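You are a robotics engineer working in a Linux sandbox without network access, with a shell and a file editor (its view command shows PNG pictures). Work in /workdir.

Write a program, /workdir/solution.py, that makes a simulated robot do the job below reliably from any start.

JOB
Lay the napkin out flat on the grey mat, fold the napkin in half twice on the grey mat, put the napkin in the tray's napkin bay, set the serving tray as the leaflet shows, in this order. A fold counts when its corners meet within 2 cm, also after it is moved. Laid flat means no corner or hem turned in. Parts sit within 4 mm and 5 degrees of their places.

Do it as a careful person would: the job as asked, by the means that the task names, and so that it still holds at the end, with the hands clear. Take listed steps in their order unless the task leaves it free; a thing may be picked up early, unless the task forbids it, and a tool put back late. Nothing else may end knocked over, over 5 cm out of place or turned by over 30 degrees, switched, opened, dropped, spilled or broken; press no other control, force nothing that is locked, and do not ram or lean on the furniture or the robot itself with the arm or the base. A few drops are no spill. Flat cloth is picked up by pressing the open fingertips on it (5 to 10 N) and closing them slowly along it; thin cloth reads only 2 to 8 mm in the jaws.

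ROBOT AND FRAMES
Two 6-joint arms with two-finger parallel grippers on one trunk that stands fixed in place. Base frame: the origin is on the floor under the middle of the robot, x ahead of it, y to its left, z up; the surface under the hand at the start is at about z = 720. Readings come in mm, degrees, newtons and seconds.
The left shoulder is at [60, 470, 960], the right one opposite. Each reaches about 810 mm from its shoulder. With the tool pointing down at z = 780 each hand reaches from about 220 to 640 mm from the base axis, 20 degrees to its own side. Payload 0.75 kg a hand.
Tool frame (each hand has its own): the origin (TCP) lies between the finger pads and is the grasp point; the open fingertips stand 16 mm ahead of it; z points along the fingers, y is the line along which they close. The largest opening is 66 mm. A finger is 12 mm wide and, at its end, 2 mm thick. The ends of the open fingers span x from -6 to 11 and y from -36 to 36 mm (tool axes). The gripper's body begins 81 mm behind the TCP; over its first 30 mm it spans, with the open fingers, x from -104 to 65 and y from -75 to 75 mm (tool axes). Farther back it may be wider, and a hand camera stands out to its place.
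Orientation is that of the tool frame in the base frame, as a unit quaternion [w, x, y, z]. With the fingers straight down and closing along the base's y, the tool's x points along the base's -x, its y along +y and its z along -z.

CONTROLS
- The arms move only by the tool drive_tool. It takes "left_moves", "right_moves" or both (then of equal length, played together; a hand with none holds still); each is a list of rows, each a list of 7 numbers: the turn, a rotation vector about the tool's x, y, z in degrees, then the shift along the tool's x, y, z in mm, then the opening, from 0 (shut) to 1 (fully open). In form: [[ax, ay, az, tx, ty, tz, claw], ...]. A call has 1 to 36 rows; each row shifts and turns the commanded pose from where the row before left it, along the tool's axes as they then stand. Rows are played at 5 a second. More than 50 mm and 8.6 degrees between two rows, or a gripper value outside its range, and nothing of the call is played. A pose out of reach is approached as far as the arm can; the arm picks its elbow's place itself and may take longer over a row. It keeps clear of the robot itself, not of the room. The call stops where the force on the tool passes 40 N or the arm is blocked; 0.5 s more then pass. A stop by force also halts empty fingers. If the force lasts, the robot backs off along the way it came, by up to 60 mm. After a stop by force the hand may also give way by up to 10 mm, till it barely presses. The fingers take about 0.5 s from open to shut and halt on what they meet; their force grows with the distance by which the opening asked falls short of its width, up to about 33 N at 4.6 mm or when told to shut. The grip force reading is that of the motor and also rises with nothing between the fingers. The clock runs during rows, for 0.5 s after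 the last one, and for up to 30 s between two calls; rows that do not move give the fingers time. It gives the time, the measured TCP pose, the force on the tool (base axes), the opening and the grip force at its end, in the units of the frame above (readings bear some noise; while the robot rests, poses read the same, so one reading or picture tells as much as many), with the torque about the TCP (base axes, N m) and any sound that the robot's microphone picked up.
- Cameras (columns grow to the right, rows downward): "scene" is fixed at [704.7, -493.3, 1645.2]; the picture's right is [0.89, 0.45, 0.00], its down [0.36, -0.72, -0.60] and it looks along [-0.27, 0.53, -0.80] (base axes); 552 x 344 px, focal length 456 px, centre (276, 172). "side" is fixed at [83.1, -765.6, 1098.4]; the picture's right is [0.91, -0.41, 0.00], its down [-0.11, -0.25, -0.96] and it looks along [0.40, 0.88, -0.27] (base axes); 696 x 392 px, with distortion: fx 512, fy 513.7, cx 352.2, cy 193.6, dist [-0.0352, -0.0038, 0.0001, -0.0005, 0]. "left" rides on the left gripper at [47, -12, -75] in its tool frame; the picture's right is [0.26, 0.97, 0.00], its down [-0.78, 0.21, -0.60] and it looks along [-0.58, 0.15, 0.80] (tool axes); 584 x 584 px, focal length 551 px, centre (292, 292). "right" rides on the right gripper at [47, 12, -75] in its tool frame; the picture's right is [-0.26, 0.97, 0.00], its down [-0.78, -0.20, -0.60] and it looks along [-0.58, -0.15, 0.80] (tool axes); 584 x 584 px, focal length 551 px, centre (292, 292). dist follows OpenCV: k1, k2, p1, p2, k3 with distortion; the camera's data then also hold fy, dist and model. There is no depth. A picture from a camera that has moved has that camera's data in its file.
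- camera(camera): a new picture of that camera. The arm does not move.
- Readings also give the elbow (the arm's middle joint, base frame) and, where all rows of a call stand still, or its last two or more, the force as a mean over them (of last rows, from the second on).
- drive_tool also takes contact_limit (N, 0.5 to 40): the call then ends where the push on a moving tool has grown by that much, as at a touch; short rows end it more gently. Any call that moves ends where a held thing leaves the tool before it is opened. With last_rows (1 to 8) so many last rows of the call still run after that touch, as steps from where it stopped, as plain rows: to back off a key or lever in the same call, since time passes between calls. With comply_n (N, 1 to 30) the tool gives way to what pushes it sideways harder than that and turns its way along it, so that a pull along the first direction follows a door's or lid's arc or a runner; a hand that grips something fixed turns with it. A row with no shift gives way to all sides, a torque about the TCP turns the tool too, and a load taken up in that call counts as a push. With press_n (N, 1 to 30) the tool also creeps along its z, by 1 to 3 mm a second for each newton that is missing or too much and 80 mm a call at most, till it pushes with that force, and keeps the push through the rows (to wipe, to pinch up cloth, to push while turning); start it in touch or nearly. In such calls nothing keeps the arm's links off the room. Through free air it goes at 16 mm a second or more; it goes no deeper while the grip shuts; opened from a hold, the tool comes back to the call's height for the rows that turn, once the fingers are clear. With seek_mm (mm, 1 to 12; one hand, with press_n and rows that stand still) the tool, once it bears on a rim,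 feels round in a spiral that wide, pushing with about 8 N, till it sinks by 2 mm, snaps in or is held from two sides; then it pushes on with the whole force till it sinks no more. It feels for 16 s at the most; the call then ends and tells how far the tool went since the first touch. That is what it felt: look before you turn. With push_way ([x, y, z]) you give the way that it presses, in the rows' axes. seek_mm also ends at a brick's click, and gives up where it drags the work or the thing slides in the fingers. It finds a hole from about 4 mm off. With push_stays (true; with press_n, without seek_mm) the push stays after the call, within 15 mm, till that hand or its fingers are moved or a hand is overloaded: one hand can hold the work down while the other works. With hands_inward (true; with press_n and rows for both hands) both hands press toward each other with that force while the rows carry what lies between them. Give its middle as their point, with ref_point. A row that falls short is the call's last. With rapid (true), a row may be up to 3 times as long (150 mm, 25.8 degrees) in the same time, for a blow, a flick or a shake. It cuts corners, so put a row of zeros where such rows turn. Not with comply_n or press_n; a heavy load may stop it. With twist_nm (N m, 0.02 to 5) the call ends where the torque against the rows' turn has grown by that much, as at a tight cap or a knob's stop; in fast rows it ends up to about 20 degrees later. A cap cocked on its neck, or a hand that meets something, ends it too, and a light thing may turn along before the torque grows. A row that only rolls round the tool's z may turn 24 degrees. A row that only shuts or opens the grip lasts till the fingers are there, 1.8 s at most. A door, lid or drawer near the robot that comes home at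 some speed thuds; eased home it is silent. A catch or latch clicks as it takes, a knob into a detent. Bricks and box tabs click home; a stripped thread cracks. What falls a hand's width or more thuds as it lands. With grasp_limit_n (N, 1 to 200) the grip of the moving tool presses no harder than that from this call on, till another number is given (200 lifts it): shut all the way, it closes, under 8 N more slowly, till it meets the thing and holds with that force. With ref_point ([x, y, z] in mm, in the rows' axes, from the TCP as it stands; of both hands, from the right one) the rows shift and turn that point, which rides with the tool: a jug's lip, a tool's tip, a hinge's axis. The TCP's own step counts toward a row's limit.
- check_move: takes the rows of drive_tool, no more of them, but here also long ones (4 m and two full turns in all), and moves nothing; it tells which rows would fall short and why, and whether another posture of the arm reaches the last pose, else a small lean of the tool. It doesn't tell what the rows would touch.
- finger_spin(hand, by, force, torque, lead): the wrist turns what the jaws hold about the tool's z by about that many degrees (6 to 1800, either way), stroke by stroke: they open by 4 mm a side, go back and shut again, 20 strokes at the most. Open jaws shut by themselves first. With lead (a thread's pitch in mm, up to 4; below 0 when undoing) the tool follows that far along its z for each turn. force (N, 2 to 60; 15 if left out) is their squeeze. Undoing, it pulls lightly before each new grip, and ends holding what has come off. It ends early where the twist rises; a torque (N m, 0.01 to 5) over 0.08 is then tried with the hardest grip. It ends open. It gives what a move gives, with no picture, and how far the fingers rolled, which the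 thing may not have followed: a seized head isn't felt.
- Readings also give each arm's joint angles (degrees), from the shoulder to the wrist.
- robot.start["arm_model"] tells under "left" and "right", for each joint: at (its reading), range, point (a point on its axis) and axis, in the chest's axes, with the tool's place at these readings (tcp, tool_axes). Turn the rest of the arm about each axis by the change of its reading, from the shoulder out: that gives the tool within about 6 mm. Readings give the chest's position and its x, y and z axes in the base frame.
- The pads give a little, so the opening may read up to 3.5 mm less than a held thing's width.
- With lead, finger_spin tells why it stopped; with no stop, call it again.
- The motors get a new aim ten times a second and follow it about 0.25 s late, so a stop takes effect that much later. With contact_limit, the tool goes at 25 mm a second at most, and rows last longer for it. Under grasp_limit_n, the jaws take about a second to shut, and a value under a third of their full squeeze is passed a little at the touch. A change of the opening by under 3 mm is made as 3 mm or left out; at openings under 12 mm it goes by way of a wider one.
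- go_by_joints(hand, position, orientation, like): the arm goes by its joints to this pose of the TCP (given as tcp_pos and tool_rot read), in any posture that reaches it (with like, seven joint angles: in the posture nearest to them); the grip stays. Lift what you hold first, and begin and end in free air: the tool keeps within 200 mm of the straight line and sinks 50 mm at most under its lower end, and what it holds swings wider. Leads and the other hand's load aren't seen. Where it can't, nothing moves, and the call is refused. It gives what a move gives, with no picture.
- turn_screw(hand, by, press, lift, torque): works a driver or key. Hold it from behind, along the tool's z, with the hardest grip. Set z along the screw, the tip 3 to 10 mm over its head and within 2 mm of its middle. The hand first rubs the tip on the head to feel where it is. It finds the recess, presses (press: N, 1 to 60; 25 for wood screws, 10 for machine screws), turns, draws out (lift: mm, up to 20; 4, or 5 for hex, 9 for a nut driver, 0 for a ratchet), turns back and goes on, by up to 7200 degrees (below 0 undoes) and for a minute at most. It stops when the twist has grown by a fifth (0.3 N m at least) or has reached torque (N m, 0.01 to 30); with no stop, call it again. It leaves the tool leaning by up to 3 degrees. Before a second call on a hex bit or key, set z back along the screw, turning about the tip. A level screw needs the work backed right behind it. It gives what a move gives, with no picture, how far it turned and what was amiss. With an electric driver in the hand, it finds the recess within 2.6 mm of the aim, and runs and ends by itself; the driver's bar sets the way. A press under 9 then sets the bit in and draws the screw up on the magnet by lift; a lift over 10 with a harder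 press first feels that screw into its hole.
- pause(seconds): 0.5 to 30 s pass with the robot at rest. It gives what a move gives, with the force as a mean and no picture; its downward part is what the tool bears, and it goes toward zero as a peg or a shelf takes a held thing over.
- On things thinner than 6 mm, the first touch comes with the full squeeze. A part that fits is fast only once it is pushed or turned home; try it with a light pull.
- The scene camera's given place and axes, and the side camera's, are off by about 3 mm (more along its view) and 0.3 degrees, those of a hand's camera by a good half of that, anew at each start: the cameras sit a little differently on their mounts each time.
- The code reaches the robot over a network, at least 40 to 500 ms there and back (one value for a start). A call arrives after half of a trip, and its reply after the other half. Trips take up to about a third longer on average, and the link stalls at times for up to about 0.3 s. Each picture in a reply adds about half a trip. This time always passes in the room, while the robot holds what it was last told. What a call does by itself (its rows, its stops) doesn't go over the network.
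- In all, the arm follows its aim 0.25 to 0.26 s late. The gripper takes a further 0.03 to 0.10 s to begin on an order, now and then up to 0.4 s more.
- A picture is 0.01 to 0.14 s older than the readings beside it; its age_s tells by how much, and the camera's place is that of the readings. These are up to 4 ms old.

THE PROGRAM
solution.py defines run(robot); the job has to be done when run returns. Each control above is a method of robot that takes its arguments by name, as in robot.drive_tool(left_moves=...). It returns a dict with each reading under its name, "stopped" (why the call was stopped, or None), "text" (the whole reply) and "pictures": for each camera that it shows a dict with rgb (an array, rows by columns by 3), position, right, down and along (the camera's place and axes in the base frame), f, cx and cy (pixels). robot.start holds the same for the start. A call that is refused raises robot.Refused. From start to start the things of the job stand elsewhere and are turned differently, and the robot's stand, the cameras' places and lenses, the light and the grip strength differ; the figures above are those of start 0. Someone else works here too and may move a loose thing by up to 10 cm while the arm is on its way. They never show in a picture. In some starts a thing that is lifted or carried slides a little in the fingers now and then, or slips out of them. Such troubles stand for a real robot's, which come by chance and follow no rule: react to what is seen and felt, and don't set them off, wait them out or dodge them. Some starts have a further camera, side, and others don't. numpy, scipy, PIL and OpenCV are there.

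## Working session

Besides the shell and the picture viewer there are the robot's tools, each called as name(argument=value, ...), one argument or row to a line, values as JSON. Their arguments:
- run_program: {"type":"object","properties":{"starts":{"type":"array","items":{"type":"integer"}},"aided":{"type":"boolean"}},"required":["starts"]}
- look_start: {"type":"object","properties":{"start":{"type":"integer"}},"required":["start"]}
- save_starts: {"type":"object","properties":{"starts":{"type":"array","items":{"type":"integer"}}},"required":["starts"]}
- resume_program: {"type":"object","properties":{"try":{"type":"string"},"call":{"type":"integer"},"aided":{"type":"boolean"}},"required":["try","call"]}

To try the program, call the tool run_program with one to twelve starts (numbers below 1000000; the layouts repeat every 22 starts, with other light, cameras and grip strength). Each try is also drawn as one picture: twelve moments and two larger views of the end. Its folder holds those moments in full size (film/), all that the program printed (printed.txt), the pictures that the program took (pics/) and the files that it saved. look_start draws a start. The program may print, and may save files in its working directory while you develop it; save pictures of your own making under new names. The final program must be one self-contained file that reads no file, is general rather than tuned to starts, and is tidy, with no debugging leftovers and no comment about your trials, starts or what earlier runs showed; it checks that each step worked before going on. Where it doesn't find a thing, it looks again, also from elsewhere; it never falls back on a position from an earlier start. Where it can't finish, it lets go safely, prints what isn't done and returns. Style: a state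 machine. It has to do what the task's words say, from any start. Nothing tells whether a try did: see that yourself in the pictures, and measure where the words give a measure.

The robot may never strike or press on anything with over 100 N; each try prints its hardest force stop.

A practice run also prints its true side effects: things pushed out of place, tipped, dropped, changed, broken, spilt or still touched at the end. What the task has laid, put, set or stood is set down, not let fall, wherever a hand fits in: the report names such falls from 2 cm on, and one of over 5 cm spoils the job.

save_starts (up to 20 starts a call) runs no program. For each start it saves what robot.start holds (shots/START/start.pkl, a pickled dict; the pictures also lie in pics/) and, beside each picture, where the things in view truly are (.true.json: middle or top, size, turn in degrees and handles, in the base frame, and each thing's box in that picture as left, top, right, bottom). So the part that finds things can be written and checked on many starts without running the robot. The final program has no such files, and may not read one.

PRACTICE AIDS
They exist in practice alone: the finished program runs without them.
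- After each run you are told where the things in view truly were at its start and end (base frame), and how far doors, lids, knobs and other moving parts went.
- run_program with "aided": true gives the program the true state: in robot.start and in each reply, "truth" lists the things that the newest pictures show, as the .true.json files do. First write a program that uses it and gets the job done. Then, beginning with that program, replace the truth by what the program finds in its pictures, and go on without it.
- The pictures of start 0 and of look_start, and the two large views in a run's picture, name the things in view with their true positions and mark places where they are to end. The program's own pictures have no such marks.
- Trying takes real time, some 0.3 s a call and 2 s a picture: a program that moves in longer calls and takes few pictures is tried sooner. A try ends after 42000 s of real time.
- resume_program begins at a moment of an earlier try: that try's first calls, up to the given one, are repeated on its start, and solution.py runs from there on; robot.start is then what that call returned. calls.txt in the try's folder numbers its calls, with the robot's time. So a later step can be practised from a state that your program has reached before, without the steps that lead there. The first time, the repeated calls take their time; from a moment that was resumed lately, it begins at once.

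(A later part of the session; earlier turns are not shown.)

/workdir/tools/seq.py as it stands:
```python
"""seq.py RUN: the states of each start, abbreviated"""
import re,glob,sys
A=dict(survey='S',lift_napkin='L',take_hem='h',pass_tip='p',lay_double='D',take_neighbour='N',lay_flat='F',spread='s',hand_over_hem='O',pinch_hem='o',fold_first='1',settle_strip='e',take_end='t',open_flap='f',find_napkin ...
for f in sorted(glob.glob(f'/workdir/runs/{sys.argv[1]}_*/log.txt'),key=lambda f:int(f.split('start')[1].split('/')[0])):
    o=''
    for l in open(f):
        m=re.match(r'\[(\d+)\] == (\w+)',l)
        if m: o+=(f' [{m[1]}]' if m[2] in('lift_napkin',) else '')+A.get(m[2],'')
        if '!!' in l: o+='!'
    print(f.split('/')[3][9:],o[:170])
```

run_program(
  starts=[452,453,458,460],
  aided=true,
)

```text
start 452: the program ran to its end; ended at 550 s after 314 calls; force stops 0; side effects: none; picture: runs/215_start452/film.png
truly, at the start (base frame, mm): napkin middle [470.0, -55.0, 747.0], its own corners [[391.0, 53.0, 727.0], [407.0, -119.0, 727.0], [463.0, -64.0, 797.0], [570.0, 32.0, 727.0]], 21% lying open; grey mat top [568.0, 320.0, 720.0], turned -90.0 degrees; tray's napkin bay top [460.0, -47.0, 726.0], turned -96.0 degrees; serving tray middle [500.0, -51.0, 730.0], turned -96.0 degrees; oil cruet middle [653.0, -349.0, 767.0], turned -63.0 degrees; yellow stopper middle [638.0, -283.0, 733.0], turned 119.0 degrees; salt pot middle [502.0, -270.0, 743.0], turned -93.0 degrees; blue lid middle [487.0, -378.0, 732.0], turned 43.0 degrees; oregano pot middle [422.0, -300.0, 743.0], turned -60.0 degrees; green lid middle [396.0, -407.0, 732.0], turned -133.0 degrees; pepper pot middle [310.0, -297.0, 743.0], turned 149.0 degrees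; black lid middle [301.0, -384.0, 732.0], turned -100.0 degrees; caper jar middle [493.0, -575.0, 753.0], turned -90.0 degrees; olive oil tin middle [362.0, -575.0, 740.0], turned 0.0 degrees; sea salt box middle [583.0, -570.0, 740.0], turned -86.0 degrees
truly, at the end (base frame, mm): napkin middle [568.0, 362.0, 738.0], its own corners [[470.0, 481.0, 721.0], [480.0, 394.0, 721.0], [554.0, 158.0, 721.0], [515.0, 312.0, 725.0]], 24% lying open; grey mat top [568.0, 320.0, 720.0], turned -90.0 degrees; serving tray middle [503.0, -48.0, 730.0], turned -95.0 degrees; oil cruet middle [638.0, 36.0, 773.0], turned 80.0 degrees; yellow stopper middle [638.0, 36.0, 823.0], turned -67.0 degrees; salt pot middle [629.0, -27.0, 749.0], turned -99.0 degrees; blue lid middle [630.0, -27.0, 777.0], turned 64.0 degrees; oregano pot middle [626.0, -92.0, 749.0], turned -51.0 degrees; green lid middle [627.0, -92.0, 777.0], turned -111.0 degrees; pepper pot middle [619.0, -155.0, 749.0], turned 143.0 degrees; black lid middle [619.0, -154.0, 777.0], turned -90.0 degrees; olive oil tin middle [362.0, -575.0, 740.0], turned 0.0 degrees; caper jar middle [493.0, -575.0, 753.0], turned -90.0 degrees; brown carton left bottom flap middle [335.0, -740.0, 728.0], turned to 0.0 degrees (shut 90.0, open 0.0)
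truly, parts that move: brown carton left bottom flap turns from 90 (shut) to 0 (open) degrees: 0 at the start, 0 to 0 on the way, 0 at the end; brown carton left wall turns from 90 (shut) to 0 (open) degrees: 2 at the start, 2 to 2 on the way, 2 at the end; brown carton left top flap turns from 90 (shut) to 0 (open) degrees: 0 at the start, 0 to 0 on the way, 0 at the end

start 453: the program ran to its end; ended at 915 s after 548 calls; force stops 0; side effects: none; picture: runs/215_start453/film.png
truly, at the start (base frame, mm): napkin middle [455.0, 15.0, 747.0], its own corners [[372.0, 120.0, 727.0], [393.0, -52.0, 727.0], [448.0, 5.0, 797.0], [552.0, 104.0, 727.0]], 21% lying open; grey mat top [568.0, 420.0, 720.0], turned -90.0 degrees; tray's napkin bay top [444.0, 23.0, 726.0], turned -94.0 degrees; serving tray middle [484.0, 20.0, 730.0], turned -94.0 degrees; oil cruet middle [652.0, -290.0, 767.0], turned -179.0 degrees; yellow stopper middle [451.0, -296.0, 733.0], turned 156.0 degrees; salt pot middle [565.0, -201.0, 743.0], turned 58.0 degrees; blue lid middle [639.0, -182.0, 732.0], turned 158.0 degrees; oregano pot middle [583.0, -301.0, 743.0], turned 67.0 degrees; green lid middle [482.0, -171.0, 732.0], turned -93.0 degrees; pepper pot middle [321.0, -196.0, 743.0], turned -38.0 degrees; black lid middle [398.0, -230.0, 732.0], turned -135.0 degrees; olive oil tin middle [362.0, -475.0, 740.0], turned 0.0 degrees
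truly, at the end (base frame, mm): napkin middle [548.0, 445.0, 729.0], its own corners [[515.0, 534.0, 724.0], [480.0, 387.0, 731.0], [574.0, 204.0, 721.0], [511.0, 487.0, 720.0]], 33% lying open; grey mat top [568.0, 420.0, 720.0], turned -90.0 degrees; tray's napkin bay top [444.0, 21.0, 726.0], turned -95.0 degrees; serving tray middle [484.0, 18.0, 730.0], turned -95.0 degrees; oil cruet middle [618.0, 101.0, 773.0], turned -63.0 degrees; yellow stopper middle [618.0, 101.0, 822.0], turned -134.0 degrees; salt pot middle [612.0, 38.0, 749.0], turned -144.0 degrees; blue lid middle [613.0, 37.0, 777.0], turned -39.0 degrees; oregano pot middle [607.0, -24.0, 749.0], turned 88.0 degrees; green lid middle [607.0, -24.0, 777.0], turned -89.0 degrees; pepper pot middle [601.0, -89.0, 749.0], turned -49.0 degrees; black lid middle [602.0, -89.0, 777.0], turned -136.0 degrees; olive oil tin middle [362.0, -475.0, 740.0], turned 0.0 degrees; caper jar middle [493.0, -475.0, 753.0], turned -90.0 degrees; brown carton left bottom flap middle [335.0, -640.0, 728.0], turned to 0.0 degrees (shut 90.0, open 0.0); brown carton left wall middle [418.0, -640.0, 728.0], turned to 2.0 degrees (shut 90.0, open 0.0)
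truly, parts that move: brown carton left bottom flap turns from 90 (shut) to 0 (open) degrees: 0 at the start, 0 to 0 on the way, 0 at the end; brown carton left wall turns from 90 (shut) to 0 (open) degrees: 2 at the start, 2 to 2 on the way, 2 at the end; brown carton left top flap turns from 90 (shut) to 0 (open) degrees: 0 at the start, 0 to 0 on the way, 0 at the end; brown carton front bottom flap turns from 90 (shut) to 0 (open) degrees: 0 at the start, 0 to 0 on the way, 0 at the end
press_cap: the left hand cannot reach [614. 103. 897.]
press_cap: the left hand cannot reach [609. 107. 903.]
press_cap: the left hand cannot reach [609. 108. 903.]
press_cap: the left hand cannot reach [614. 103. 897.]
press_cap: the left hand cannot reach [613. 103. 898.]
press_cap: the left hand cannot reach [614. 103. 897.]
press_cap: the left hand cannot reach [613. 103. 897.]
press_cap: the left hand cannot reach [614. 103. 896.]

start 458: the program ran to its end; ended at 554 s after 399 calls; force stops 0; side effects: none; picture: runs/215_start458/film.png
truly, at the start (base frame, mm): napkin middle [352.0, 164.0, 747.0], its own corners [[247.0, 246.0, 727.0], [307.0, 85.0, 727.0], [347.0, 153.0, 797.0], [425.0, 273.0, 727.0]], 21% lying open; grey mat top [468.0, 520.0, 720.0], turned -90.0 degrees; serving tray middle [379.0, 176.0, 730.0], turned -81.0 degrees; oil cruet middle [503.0, -117.0, 767.0], turned -167.0 degrees; yellow stopper middle [572.0, -83.0, 733.0], turned -58.0 degrees; salt pot middle [423.0, -111.0, 743.0], turned 78.0 degrees; blue lid middle [464.0, -202.0, 732.0], turned -100.0 degrees; oregano pot middle [335.0, -60.0, 743.0], turned 7.0 degrees; green lid middle [235.0, -243.0, 732.0], turned 81.0 degrees; pepper pot middle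 [321.0, -173.0, 743.0], turned -131.0 degrees; black lid middle [209.0, -98.0, 732.0], turned -131.0 degrees; caper jar middle [393.0, -375.0, 753.0], turned -90.0 degrees; olive oil tin middle [262.0, -375.0, 740.0], turned 0.0 degrees; tray leaflet middle [704.0, -18.0, 853.0], turned -89.0 degrees; sea salt box middle [483.0, -370.0, 740.0], turned -86.0 degrees
truly, at the end (base frame, mm): napkin middle [437.0, 541.0, 726.0], its own corners [[406.0, 748.0, 722.0], [455.0, 544.0, 721.0], [407.0, 295.0, 750.0], [516.0, 524.0, 721.0]], 43% lying open; grey mat top [468.0, 520.0, 720.0], turned -90.0 degrees; tray's napkin bay top [339.0, 169.0, 726.0], turned -81.0 degrees; serving tray middle [378.0, 176.0, 730.0], turned -81.0 degrees; oil cruet middle [487.0, 290.0, 773.0], turned -103.0 degrees; yellow stopper middle [487.0, 290.0, 822.0], turned 32.0 degrees; salt pot middle [497.0, 226.0, 749.0], turned 107.0 degrees; blue lid middle [497.0, 225.0, 777.0], turned -39.0 degrees; oregano pot middle [507.0, 165.0, 749.0], turned 35.0 degrees; green lid middle [506.0, 165.0, 777.0], turned 128.0 degrees; pepper pot middle [517.0, 101.0, 749.0], turned -127.0 degrees; black lid middle [517.0, 101.0, 777.0], turned 18.0 degrees; olive oil tin middle [262.0, -375.0, 740.0], turned 0.0 degrees; caper jar middle [393.0, -375.0, 753.0], turned -90.0 degrees; brown carton left wall middle [318.0, -540.0, 728.0], turned to 2.0 degrees (shut 90.0, open 0.0); brown carton left bottom flap middle [236.0, -540.0, 728.0], turned to 0.0 degrees (shut 90.0, open 0.0)
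truly, parts that move: brown carton left bottom flap turns from 90 (shut) to 0 (open) degrees: 0 at the start, 0 to 0 on the way, 0 at the end; brown carton left wall turns from 90 (shut) to 0 (open) degrees: 2 at the start, 2 to 2 on the way, 2 at the end; brown carton left top flap turns from 90 (shut) to 0 (open) degrees: 0 at the start, 0 to 0 on the way, 0 at the end

start 460: the program ran to its end; ended at 565 s after 367 calls; force stops 0; side effects: none; picture: runs/215_start460/film.png
truly, at the start (base frame, mm): napkin middle [404.0, -15.0, 747.0], its own corners [[333.0, 98.0, 727.0], [335.0, -74.0, 727.0], [396.0, -23.0, 797.0], [510.0, 64.0, 727.0]], 21% lying open; grey mat top [518.0, 370.0, 720.0], turned -90.0 degrees; serving tray middle [433.0, -13.0, 730.0], turned -100.0 degrees; oil cruet middle [426.0, -248.0, 767.0], turned -7.0 degrees; yellow stopper middle [625.0, -301.0, 733.0], turned 105.0 degrees; salt pot middle [519.0, -291.0, 743.0], turned 32.0 degrees; blue lid middle [432.0, -356.0, 732.0], turned 149.0 degrees; oregano pot middle [358.0, -301.0, 743.0], turned -98.0 degrees; green lid middle [347.0, -398.0, 732.0], turned -32.0 degrees; pepper pot middle [303.0, -215.0, 743.0], turned -87.0 degrees; black lid middle [252.0, -329.0, 732.0], turned -84.0 degrees; caper jar middle [443.0, -525.0, 753.0], turned -90.0 degrees; olive oil tin middle [312.0, -525.0, 740.0], turned 0.0 degrees; sea salt box middle [533.0, -520.0, 740.0], turned -86.0 degrees
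truly, at the end (base frame, mm): napkin middle [503.0, 407.0, 729.0], its own corners [[433.0, 508.0, 721.0], [526.0, 460.0, 720.0], [505.0, 173.0, 721.0], [452.0, 381.0, 722.0]], 28% lying open; grey mat top [518.0, 370.0, 720.0], turned -90.0 degrees; tray's napkin bay top [391.0, -8.0, 726.0], turned -101.0 degrees; serving tray middle [430.0, -16.0, 730.0], turned -101.0 degrees; oil cruet middle [572.0, 54.0, 773.0], turned 35.0 degrees; yellow stopper middle [573.0, 54.0, 822.0], turned -155.0 degrees; salt pot middle [559.0, -6.0, 749.0], turned 34.0 degrees; blue lid middle [559.0, -7.0, 777.0], turned 174.0 degrees; oregano pot middle [547.0, -69.0, 749.0], turned -90.0 degrees; green lid middle [548.0, -69.0, 777.0], turned -7.0 degrees; pepper pot middle [535.0, -134.0, 749.0], turned -102.0 degrees; black lid middle [536.0, -134.0, 777.0], turned -43.0 degrees; olive oil tin middle [312.0, -525.0, 740.0], turned 0.0 degrees; caper jar middle [443.0, -525.0, 753.0], turned -90.0 degrees; sea salt box middle [533.0, -520.0, 740.0], turned -86.0 degrees; brown carton left bottom flap middle [285.0, -690.0, 728.0], turned to 0.0 degrees (shut 90.0, open 0.0)
truly, parts that move: brown carton left bottom flap turns from 90 (shut) to 0 (open) degrees: 0 at the start, 0 to 0 on the way, 0 at the end; brown carton left wall turns from 90 (shut) to 0 (open) degrees: 2 at the start, 2 to 2 on the way, 2 at the end; brown carton left top flap turns from 90 (shut) to 0 (open) degrees: 0 at the start, 0 to 0 on the way, 0 at the end
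carry_part: stopped in row 6 (right hand): the held thing left the tool; the commanded pose is now the measured one
```

```bash
cd /workdir; python3 tools/seq.py 214; python3 tools/f1.py 214; stat -c '%y %n' runs/214_start44/s0000* runs/215_start452/s0000*
```

```text
44 S [29]LhDNFsOo1et!et!et!et!e! [306]LhphphphphDNFsOo1
45 S [29]LhDN! [67]LhphphDNFsOo!sOo1et!et!et!et!e! [509]Lhp!hp
46 S [29]LhDNFsOo1et2cfcWBBP+++++++!P+C
47 S [29]LhphphDNFsOo1et2cfcWBBP++++++++^C
48 S [29]LhphphDNFsOo1et!et!et2cfcWBBP++++++++C
49 S [29]LhDNFsOo1et2cfcWBP!P++++++++C
72 S [29]LhDNFsOo1et!et!et2cfcWBBP++++++++C
73 S [29]LhDNF!hphphDNFsOo1et!et2cfcWBBP!P++++++++C
74 S [29]LhDN! [67]LhphphDNFsOo1et!et!et!et!e! [416]Lhphphphp
75 S [29]LhDN! [68]LhphphDNFs! [180]LhphphDNFs! [310]LhDNFs
76 S [29]LhDN! [67]L!? [98]LhphphDN! [182]LhphphDN! [263]LhphphDNFsO
77 S [29]LhDNFsOo1et!et!et!et!e! [310]LhphphDNFsOo1et!et!et!

 44 [139] off -2.6 w2.0 R3.1 | hem 364 off -9.1 w2.0 hang dz R37 L-4 span 313 laid R[-19, -47] L[-20, -5] seen R[-18, -50] L[-21, -1] !!too often
 44 [513] off -3.2 w2.0 R1.7 | hem 308 off -1.2 w2.7
 45 [220] off -0.9 w3.4 R2.0 | hem 355 off 10.6 w0.0 !!the fingers did not get hold of the cloth
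 45 [340] off -0.0 w2.8 R2.0 | hem 328 off -3.4 w2.0 hang dz R4 L-66 span 318 laid R[-31, 5] L[-32, 76] seen R[-28, 4] L[-31, 76] !!too often
 46 [162] off -1.6 w2.2 R2.2 | hem 376 off -1.5 w2.2 hang dz R-15 L-6 span 317 laid R[-13, 12] L[-10, -2] seen R[-16, 11] L[-11, 0]
 47 [174] off 0.2 w2.3 R1.9 | hem 378 off -2.4 w2.3 hang dz R-15 L19 span 318 laid R[-17, 14] L[-6, -42] seen R[-17, 14] L[-5, -39]
 48 [206] off -1.9 w2.2 R1.9 | hem 368 off -2.7 w2.2 hang dz R-2 L0 span 312 laid R[8, 3] L[7, 2] seen R[7, 5] L[6, 3]
 49 [131] off -2.5 w1.9 R2.1 | hem 374 off -3.2 w1.7 hang dz R-24 L-4 span 314 laid R[-27, 14] L[-9, -4] seen R[-24, 13] L[-8, -4]
 72 [149] off -2.7 w2.4 R2.0 | hem 374 off -3.5 w2.4 hang dz R-9 L-6 span 312 laid R[-2, 8] L[-10, 0] seen R[-2, 8] L[-11, 3]
 73 [199] off 0.9 w1.9 R1.9 | hem 357 off 3.8 w2.2 hang dz R0 L2 span 330 laid R[-6, 7] L[0, 2] seen R[-2, 8] L[0, 2]
 74 [233] off -5.2 w1.8 R2.0 | hem 380 off -1.0 w2.3 hang dz R-13 L-5 span 313 laid R[-29, 11] L[-18, 3] seen R[-28, 10] L[-18, 3] !!too often
 76 [398] off -2.8 w2.2
 77 [142] off -1.4 w2.1 R2.1 | hem 356 off -8.1 w2.1 hang dz R-5 L-6 span 313 laid R[-13, -60] L[-17, 5] seen R[-11, -62] L[-18, 5] !!too often
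 77 [441] off -6.4 w2.1 R2.9 | hem 335 off 6.3 w2.1 hang dz R-10 L-69 span 315 laid R[14, -5] L[-22, 69] seen R[11, -6] L[-22, 64]
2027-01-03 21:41:24.158745762 +0000 runs/214_start44/s0000_survey.pkl
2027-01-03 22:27:56.215935255 +0000 runs/215_start452/s0000_survey.pkl
```

```bash
cd /workdir && cat tools/f1.py | head -20; for s in 48 72 73; do echo "--- $s"; sed -n '/== take_end/,/== find_parts/p' runs/214_start$s/log.txt | grep -v "NAP\|hover\|views\|room\|frame" | sed 's/(crease,way,up)//' | cut -c1-130; done
```

```text
"""f1.py RUN: first-fold numbers"""
import sys,re,glob,json,numpy as np
for d in sorted(glob.glob(f'/workdir/runs/{sys.argv[1]}_start*'),key=lambda d:int(d.split('start')[1])):
    out='';st=''
    for l in open(d+'/log.txt'):
        m=re.search(r'== (\w+)',l)
        if m:
            st=m[1]
            if st=='hand_over_hem': out+=f"\n{d.split('start')[1]:>3} {l.split()[0]}";seen=0
            continue
        if st not in('hand_over_hem','pinch_hem','fold_first','settle_strip'): continue
        if 'line off' in l: out+=' off '+l.split()[-1]
        if ' pinch [' in l: out+=' w'+re.search(r' w (\S+)',l)[1]
        if 'closed' in l: out+=' R'+re.search(r' w (\S+)',l)[1]+' |'
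        if 'corners' in l: out+=' hem '+l.split()[-1]
        if ' span ' in l: out+=' span '+l.split()[2]
        if '!!' in l: out+=' !!'+l.split(None,3)[3].strip()
        m=re.search(r'\] +(\w+) NAP (\[\[.*?\]\])',l)
        if m and m[1] in('hang','laid','seen') and st in('fold_first','settle_strip') and not seen:
            c=np.array(json.loads(m[2]),float);o=np.argsort(c[:,1]+0.4*c[:,0]);r,q=sorted(o[:2]),sorted(o[2:])
--- 48
[277] == take_end t=478.5 real=1398
[277]    rel start  [[3, 193, 0], [0, -185, 0], [-4, -193, 0], [1, 186, 0]]
[286]    mouth [12.3 -1.6  0. ] 0.21
[293]    toe [ 4.1 11.1  2. ]
[294]    scoop w 1.7
[296] !! take_end the fingers did not get hold of the cloth
[296] == recover t=508.7 real=1470
[300] == settle_strip t=514.9 real=1474
[304] == take_end t=519.9 real=1480
[304]    rel start  [[2, 190, 0], [-1, -184, 0], [-2, -189, 0], [1, 183, 0]]
[313]    mouth [16.3  3.4  0. ] 0.18
[320]    toe [3.9 9.  2.2]
[321]    scoop w 1.4
[323] !! take_end the fingers did not get hold of the cloth
[323] == recover t=549.5 real=1558
[327] == settle_strip t=556.0 real=1563
[331]    shift [446. 430. 721.] [440.9 449.4 721. ] skew [-12.] to [478.8 371.  720. ] -20
[342] == take_end t=576.9 real=1610
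[342]    rel start  [[1, 189, -1], [-2, -184, 1], [0, -187, 0], [1, 182, -1]]
[351]    mouth [-11.8  11.    0. ] 0.19
[358]    toe [3.4 8.3 2. ]
[359]    scoop w 1.9
[359] == fold_second t=602.9 real=1671
[361]    rel laid  [[1, 4, -6], [3, 3, 8], [-6, -4, 4], [2, -3, -6]]
[361]    tips -14.01766298702944 376.34485269985714
[363] == check_square t=612.0 real=1711
[369]    rel end  [[0, 2, -2], [3, 6, 2], [-4, -3, 1], [1, -5, -2]]
[369]    flap [88. 90.  7.] [20, 19, 19, 18, 14, 14, 13, 13, 13, 12, 12, 11, 11, 10, 10, 9, 9, 9, 8, 8, 8, 7, 7, 7, 7, 7, 7, 7, 7,
[369] == open_flap t=618.5 real=1718
[375]    toe [ 0.5 -0.8  0.8]
[376]    nip w 1.9
[380] == check_square t=642.8 real=1802
[386]    rel end  [[20, 7, -2], [-22, 2, 2], [-20, -8, 2], [22, 0, -2]]
[386]    inside [ 8. 13. 24.]
[386] == stow t=650.5 real=1810
[386]    how 0
[393]    toe [ 3.6 12.  -0.5]
[394]    scoop w 2.4
[395]    rel pinched  [[20, 6, -2], [-22, 3, 1], [-20, -9, 2], [21, -1, -2]]
[399] == check_bay t=674.5 real=1904
[405]    rel end  [[18, 7, 3], [-19, -1, -1], [-15, -9, -3], [16, 2, 1]]
[405]    bay margin -6 [ 3.8 30.5] -2 [5. 7. 7.]
[414] == check_bay t=697.9 real=1962
[420]    rel end  [[18, 9, -2], [-20, -2, 2], [-16, -10, 2], [18, 3, -2]]
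[420]    bay margin 5 [ 0.1 13.3] 0 [5. 6. 7.]
[420] == find_parts t=703.4 real=1968
--- 72
[210] == take_end t=355.8 real=918
[210]    rel start  [[5, 191, 0], [7, 180, 0], [0, -194, 0], [-12, -176, 1]]
[219]    mouth [26.7 -8.9  0. ] 0.58
[226]    toe [5.  6.2 2.6]
[227]    scoop w 0.0
[229] !! take_end the fingers did not get hold of the cloth
[229] == recover t=383.4 real=963
[233] == settle_strip t=389.3 real=968
[237] == take_end t=393.8 real=973
[237]    rel start  [[4, 190, -2], [7, 179, -2], [0, -192, 5], [-11, -176, -1]]
[246]    mouth [28.9 -3.8  0. ] 0.4
[253]    toe [5.2 7.7 3.7]
[254]    scoop w 0.0
[256] !! take_end the fingers did not get hold of the cloth
[256] == recover t=421.7 real=1020
[260] == settle_strip t=427.5 real=1027
[264] == take_end t=432.1 real=1031
[264]    rel start  [[4, 188, -2], [6, 178, -2], [1, -190, 4], [-11, -177, -1]]
[273]    mouth [24.5  7.4  0. ] 0.32
[280]    toe [3.8 8.5 1.4]
[281]    scoop w 2.0
[281] == fold_second t=456.9 real=1084
[283]    rel laid  [[2, 9, -9], [5, -2, -9], [2, 0, 17], [-8, -7, 1]]
[283]    tips -10.682613201056938 373.5487607192323
[285] == check_square t=465.7 real=1134
[291]    rel end  [[2, 4, -5], [3, -7, -5], [2, 9, 5], [-7, -6, 4]]
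[291]    flap [ 54. 130.  14.] [19, 18, 18, 18, 17, 17, 15, 15, 15, 14, 14, 14, 14, 14, 15, 15, 16, 17, 23, 25, 25, 25, 25, 25, 23
[291] == open_flap t=471.6 real=1147
[297]    toe [-3.4  0.3 -3.2]
[298]    nip w 1.7
[302] == check_square t=488.3 real=1193
[308]    rel end  [[7, 5, -4], [9, -6, -4], [-4, 10, 6], [-13, -8, 4]]
[308]    inside [ 7. 14. 17.]
[308] == stow t=495.4 real=1200
[308]    how 1
[314]    toe [-0.2 -1.2  0.1]
[315]    nip w 10.5
[316]    rel pinched  [[7, 7, -4], [8, -4, -4], [-2, 4, 4], [-13, -7, 2]]
[320] == check_bay t=516.8 real=1298
[326]    rel end  [[6, 14, -4], [6, 7, -4], [0, -5, 5], [-12, -15, 3]]
[326]    bay margin -18 [  9.4 -36.7] -4 [4. 6. 8.]
[335] == check_bay t=536.8 real=1341
[341]    rel end  [[6, 13, -4], [7, 6, -4], [-1, -4, 5], [-12, -15, 3]]
[341]    bay margin 10 [ 2.  -2.5] -6 [3. 6. 7.]
[341] == find_parts t=541.7 real=1347
--- 73
[261] == take_end t=461.3 real=1452
[261]    rel start  [[5, -185, -2], [-1, 187, 7], [-3, 186, -2], [-1, -187, -2]]
[270]    mouth [-1.3 -0.5  0. ] 0.26
[277]    toe [6.3 6.  1.9]
[278]    scoop w 0.0
[280] !! take_end the fingers did not get hold of the cloth
[280] == recover t=490.2 real=1520
[284] == settle_strip t=495.9 real=1525
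[288] == take_end t=500.4 real=1530
[288]    rel start  [[5, -184, -2], [-1, 184, 7], [-3, 184, -2], [-1, -184, -2]]
[297]    mouth [0.4 0.9 0. ] 0.2
[304]    toe [4.9 6.5 2.2]
[305]    scoop w 1.9
[305] == fold_second t=526.2 real=1589
[307]    rel laid  [[6, 9, 13], [0, -6, -7], [-4, -6, -13], [-2, 3, 7]]
[307]    tips 1.494060971796614 377.7519182747288
[309] == check_square t=535.0 real=1629
[315]    rel end  [[6, 14, 3], [0, -9, -1], [-4, -10, -2], [-1, 4, 1]]
[315]    flap [ 66. 108.   5.] [13, 13, 13, 12, 9, 8, 7, 7, 6, 5, 5, 5, 5, 5, 5, 5, 5, 5, 5, 5, 5, 5, 5, 5, 17, 17, 17, 17, 17, 15
[315] == open_flap t=540.9 real=1636
[321]    toe [-2.6  0.2 -2. ]
[322]    nip w 1.6
[326] == check_square t=557.4 real=1688
[332]    rel end  [[-12, 14, 1], [15, -8, 2], [12, -8, -4], [-15, 2, 1]]
[332]    inside [ 4. 14. 21.]
[332] == stow t=564.5 real=1696
[332]    how 1
[338]    toe [ 0.1 -0.6  0.2]
[339]    nip w 8.9
[340]    rel pinched  [[-12, 15, 2], [15, -5, 2], [12, -5, -4], [-15, -5, 0]]
[344] == check_bay t=585.8 real=1773
[350]    rel end  [[-12, 9, 4], [13, -1, 0], [10, 2, -4], [-12, -11, 1]]
[350]    bay margin 3 [12.1  0.1] 1 [ 6. 10. 14.]
[359] == check_bay t=605.0 real=1817
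[365]    rel end  [[-13, 9, 4], [13, -1, 0], [10, 1, -4], [-11, -10, 0]]
[365]    bay margin 5 [ 8.7 11. ] 0 [3. 7. 9.]
[365] == find_parts t=609.8 real=1823
```

```bash
cd /workdir && ls; ls dev; cat tools/first.py; cat tools/tag.py | head -30; python3 tools/first.py 214 settle_strip 330 260 4
```

```text
__pycache__
cmd
dev
go.sh
mk.sh
old
pics
plan.json
runs
shots
solution.py
src
src_103
src_130
src_171
src_176
src_182
src_188
src_213
src_214a
start0
tools
var
view
base.py
c1.py
e1.py
e10.py
e11.py
e12.py
e13.py
e14.py
e15.py
e16.py
e17.py
e18.py
e19.py
e2.py
e20.py
e21.py
e22.py
e23.py
e24.py
e25.py
e26.py
e27.py
e28.py
e29.py
e3.py
e30.py
e31.py
e32.py
e33.py
e34.py
e35.py
e36.py
e37.py
e38.py
e39.py
e4.py
e40.py
e41.py
e42.py
e5.py
e6.py
e7.py
e8.py
e9.py
lib1.py
lib2.py
main.py
s1.py
toss.py
x.py
x1.py
x_b2.py
x_fold.py
x_trace.py
"""first.py RUN state N box cols: the first look of every visit of a state, in all starts"""
import sys,re,subprocess;sys.path.insert(0,'/workdir/tools')
from geo import *
import warnings;warnings.simplefilter('ignore')
S=lib();run,st,N,half,cols=sys.argv[1],sys.argv[2],int(sys.argv[3]),int(sys.argv[4]),int(sys.argv[5]);which=int(sys.argv[6]) if len(sys.argv)>6 else 0;ims=[]
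for d in sorted(glob.glob(f'/workdir/runs/{run}_start*'),key=lambda d:int(d.split('start')[1])):
    s=d.split('start')[1];P=pics(f'{run}:{s}');marks=[(int(a),b) for a,b in re.findall(r'\[(\d+)\] == (\w+)',open(d+'/log.txt').read())]
    for (a,name),(b,nxt) in zip(marks,marks[1:]):
        if name!=st: continue
        G=[]
        for p in P:
            if p['tag']=='down' and a<p['calls']<=b:
                if G and p['calls']-G[-1][-1]['calls']<4: G[-1].append(p)
                else: G.append([p])
        if not G: continue
        g=G[which];n=tr(g[-1],'napkin');c=n['centre'] if n else (450,350);box=(c[0]-half,c[0]+half,c[1]-half,c[1]+half);res=2*half/N
        X=np.stack([*np.meshgrid(box[1]-res*np.arange(N),box[3]-res*np.arange(N),indexing='ij'),np.full((N,N),721.)],-1);im=np.full((N,N,3),np.nan,np.float32)
        for p in g:
            v=mkview(S,p);im=np.where(np.isnan(im),v.shows(cv2.GaussianBlur(v.rgb,(0,0),1),X),im)
        im=grid(np.nan_to_num(im).astype(np.uint8),box[1],box[3],res,200)
        for j,q in enumerate(n['own_corners'] if n else []):
            u=(int((box[3]-q[1])/res),int((box[1]-q[0])/res));cv2.circle(im,u,3,(0,255,255),1);cv2.putText(im,str(j),(u[0]+4,u[1]),0,0.4,(0,255,255),1)
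        cv2.putText(im,f"{s} [{a}] {'FAIL' if nxt=='recover' else ''} n{len(G)}",(3,N-6),0,0.5,(255,255,0),1);ims.append(im)
mont(ims,cols,'/workdir/view/m.png')
"""tag.py RUN state tag N half cols [centre]: crop of every picture with that tag, round the napkin (or a centre)"""
import sys,re;sys.path.insert(0,'/workdir/tools')
from geo import *
import warnings;warnings.simplefilter('ignore')
S=lib();run,st,tags,N,half,cols=sys.argv[1],sys.argv[2],sys.argv[3].split(),int(sys.argv[4]),int(sys.argv[5]),int(sys.argv[6]);ims=[]
only=run.split(':')[1].split(',') if ':' in run else None;run=run.split(':')[0]
for d in sorted(glob.glob(f'/workdir/runs/{run}_start*'),key=lambda d:int(d.split('start')[1])):
    s=d.split('start')[1]
    if only and s not in only: continue
    for p in pics(f'{run}:{s}'):
        if p['tag'] in tags and p['state'] in st.split():
            n=tr(p,'napkin');v=mkview(S,p);im=marked(S,p)
            if half:
                c=np.array(eval(sys.argv[7]) if len(sys.argv)>7 else n['centre'] if n else (450,300,750),float);u=v.project(c);r=half*v.focal[0]/np.linalg.norm(c-v.eye)
                im=cv2.warpAffine(p['rgb'],np.array([[N/2/r,0,N/2-u[0]*N/2/r],[0,N/2/r,N/2-u[1]*N/2/r]]),(N,N),flags=cv2.INTER_CUBIC)
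                for k,w in enumerate(v.project(np.array(n['own_corners'])) if n else []):
                    w=(w-u)*N/2/r+N/2;cv2.circle(im,(int(w[0]),int(w[1])),3,(0,255,255),1)
            else: im=cv2.resize(im,(N,N),interpolation=cv2.INTER_AREA)
            cv2.putText(im,f"{s} [{p['calls']}] {p['tag']}",(3,N-6),0,0.45,(255,255,0),1);ims.append(im)
mont(ims,cols,'/workdir/view/m.png')
```

View /workdir/view/m.png

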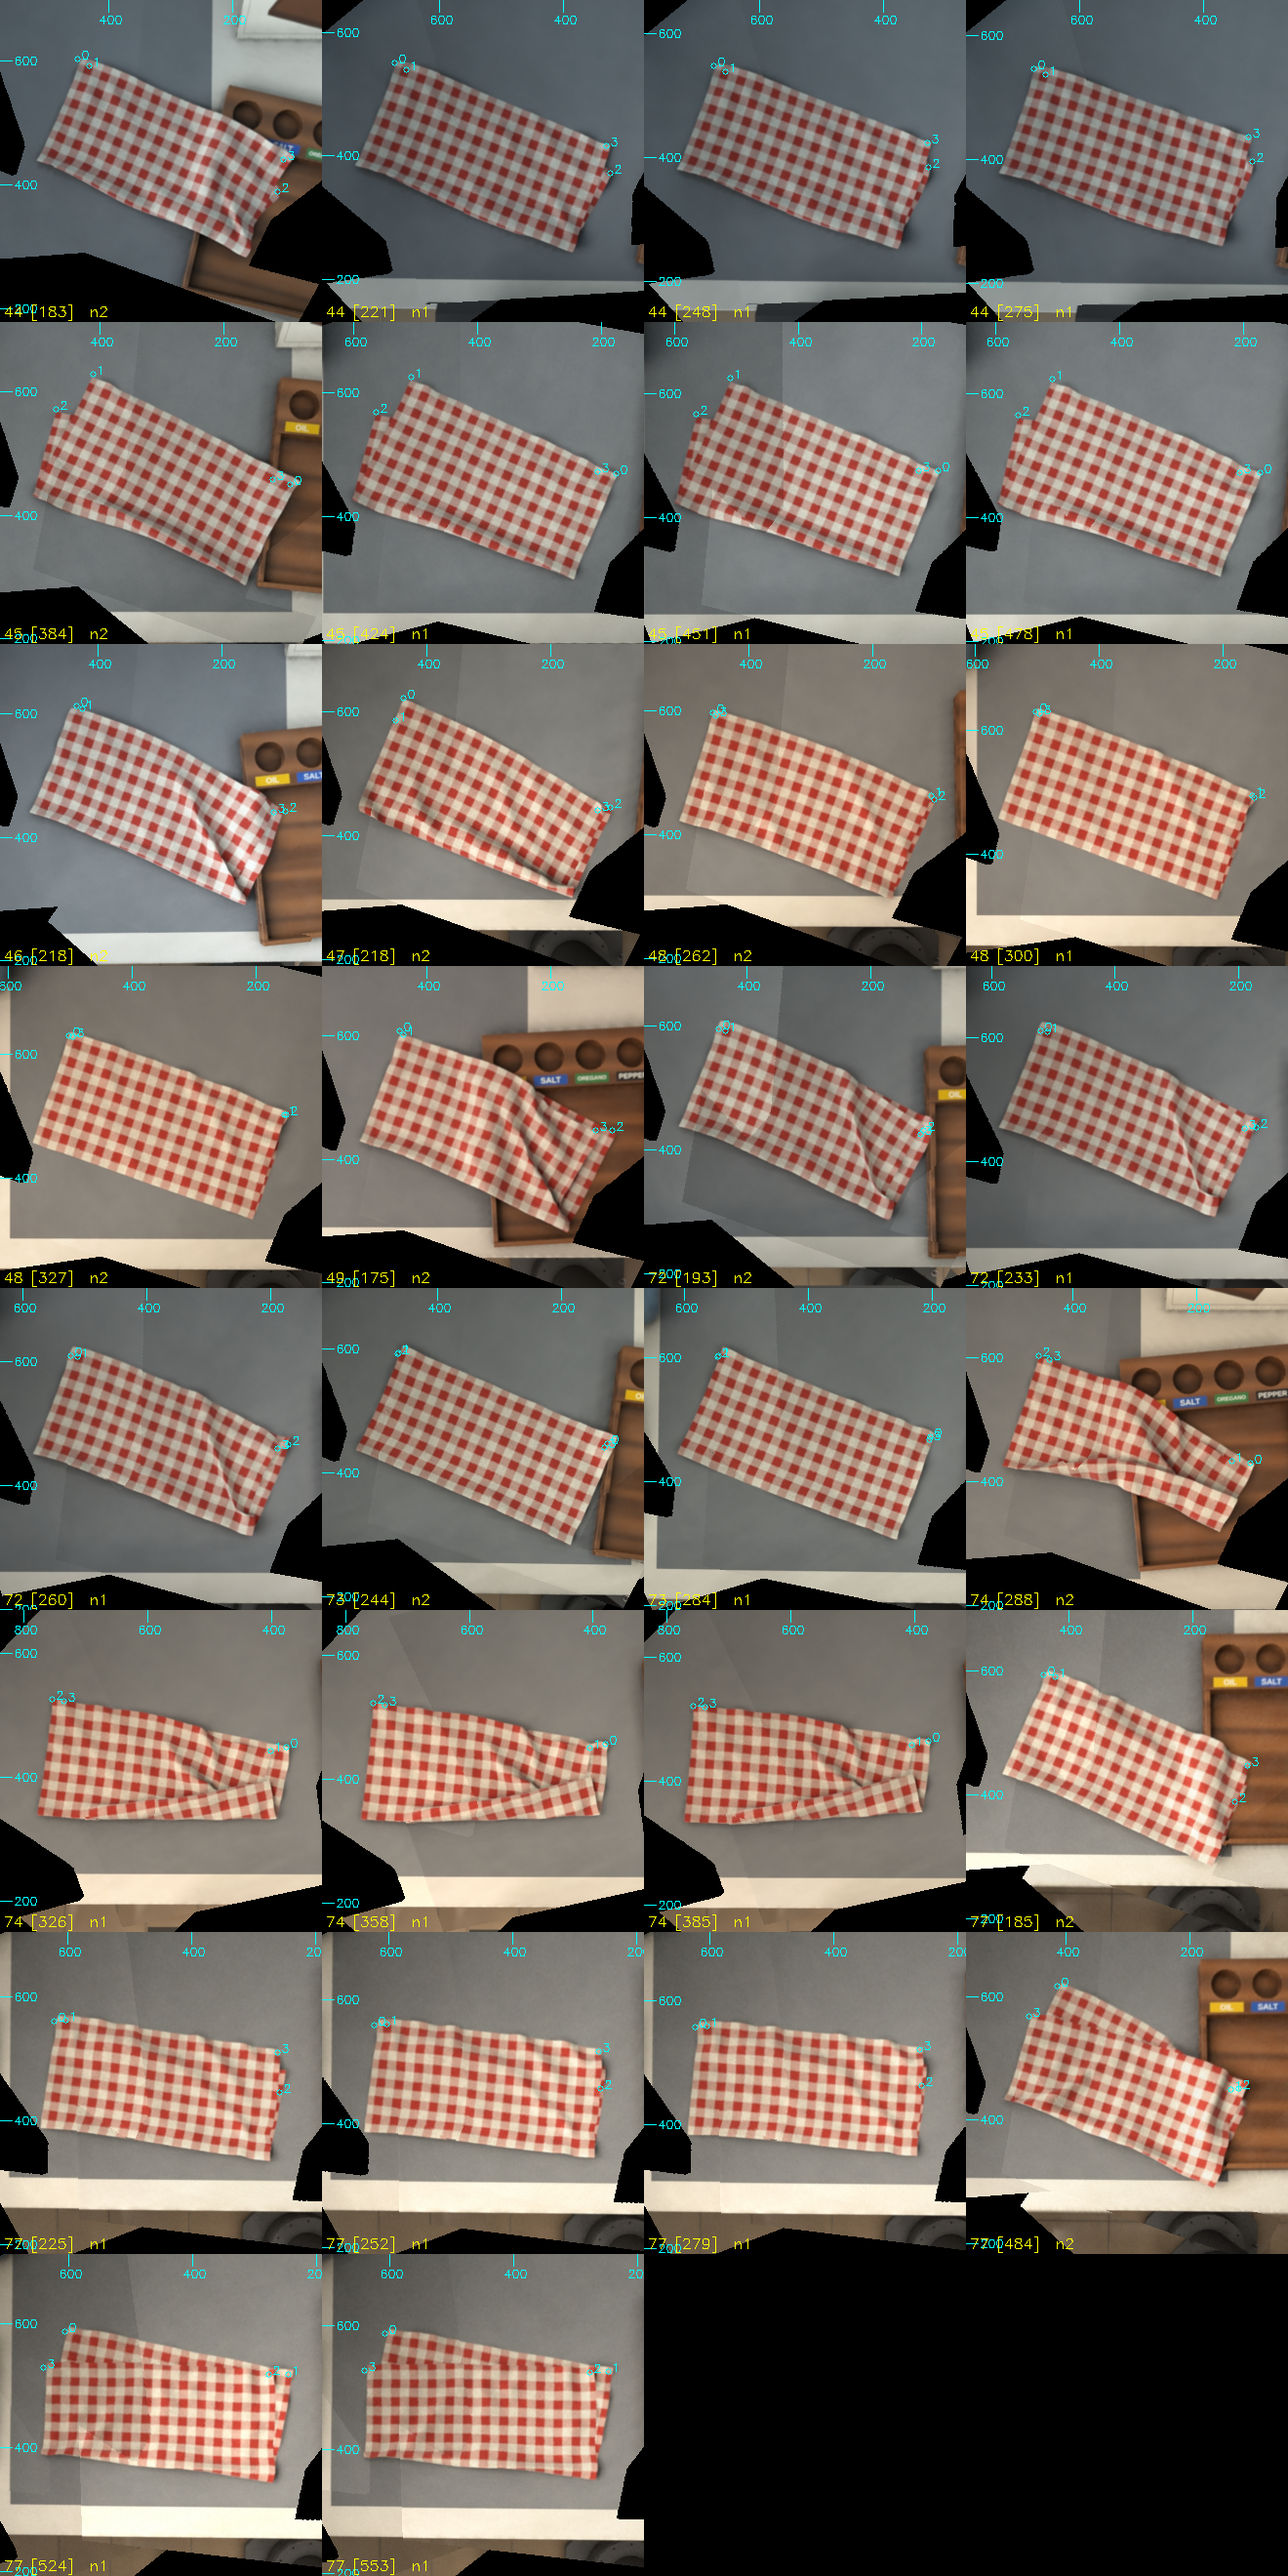

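```bash
cd /workdir && python3 tools/tag.py 214:44,46,49,72,73,74 "hand_over_hem fold_first" "offered hang laid free" 380 250 4
```

```text
(no output)
```

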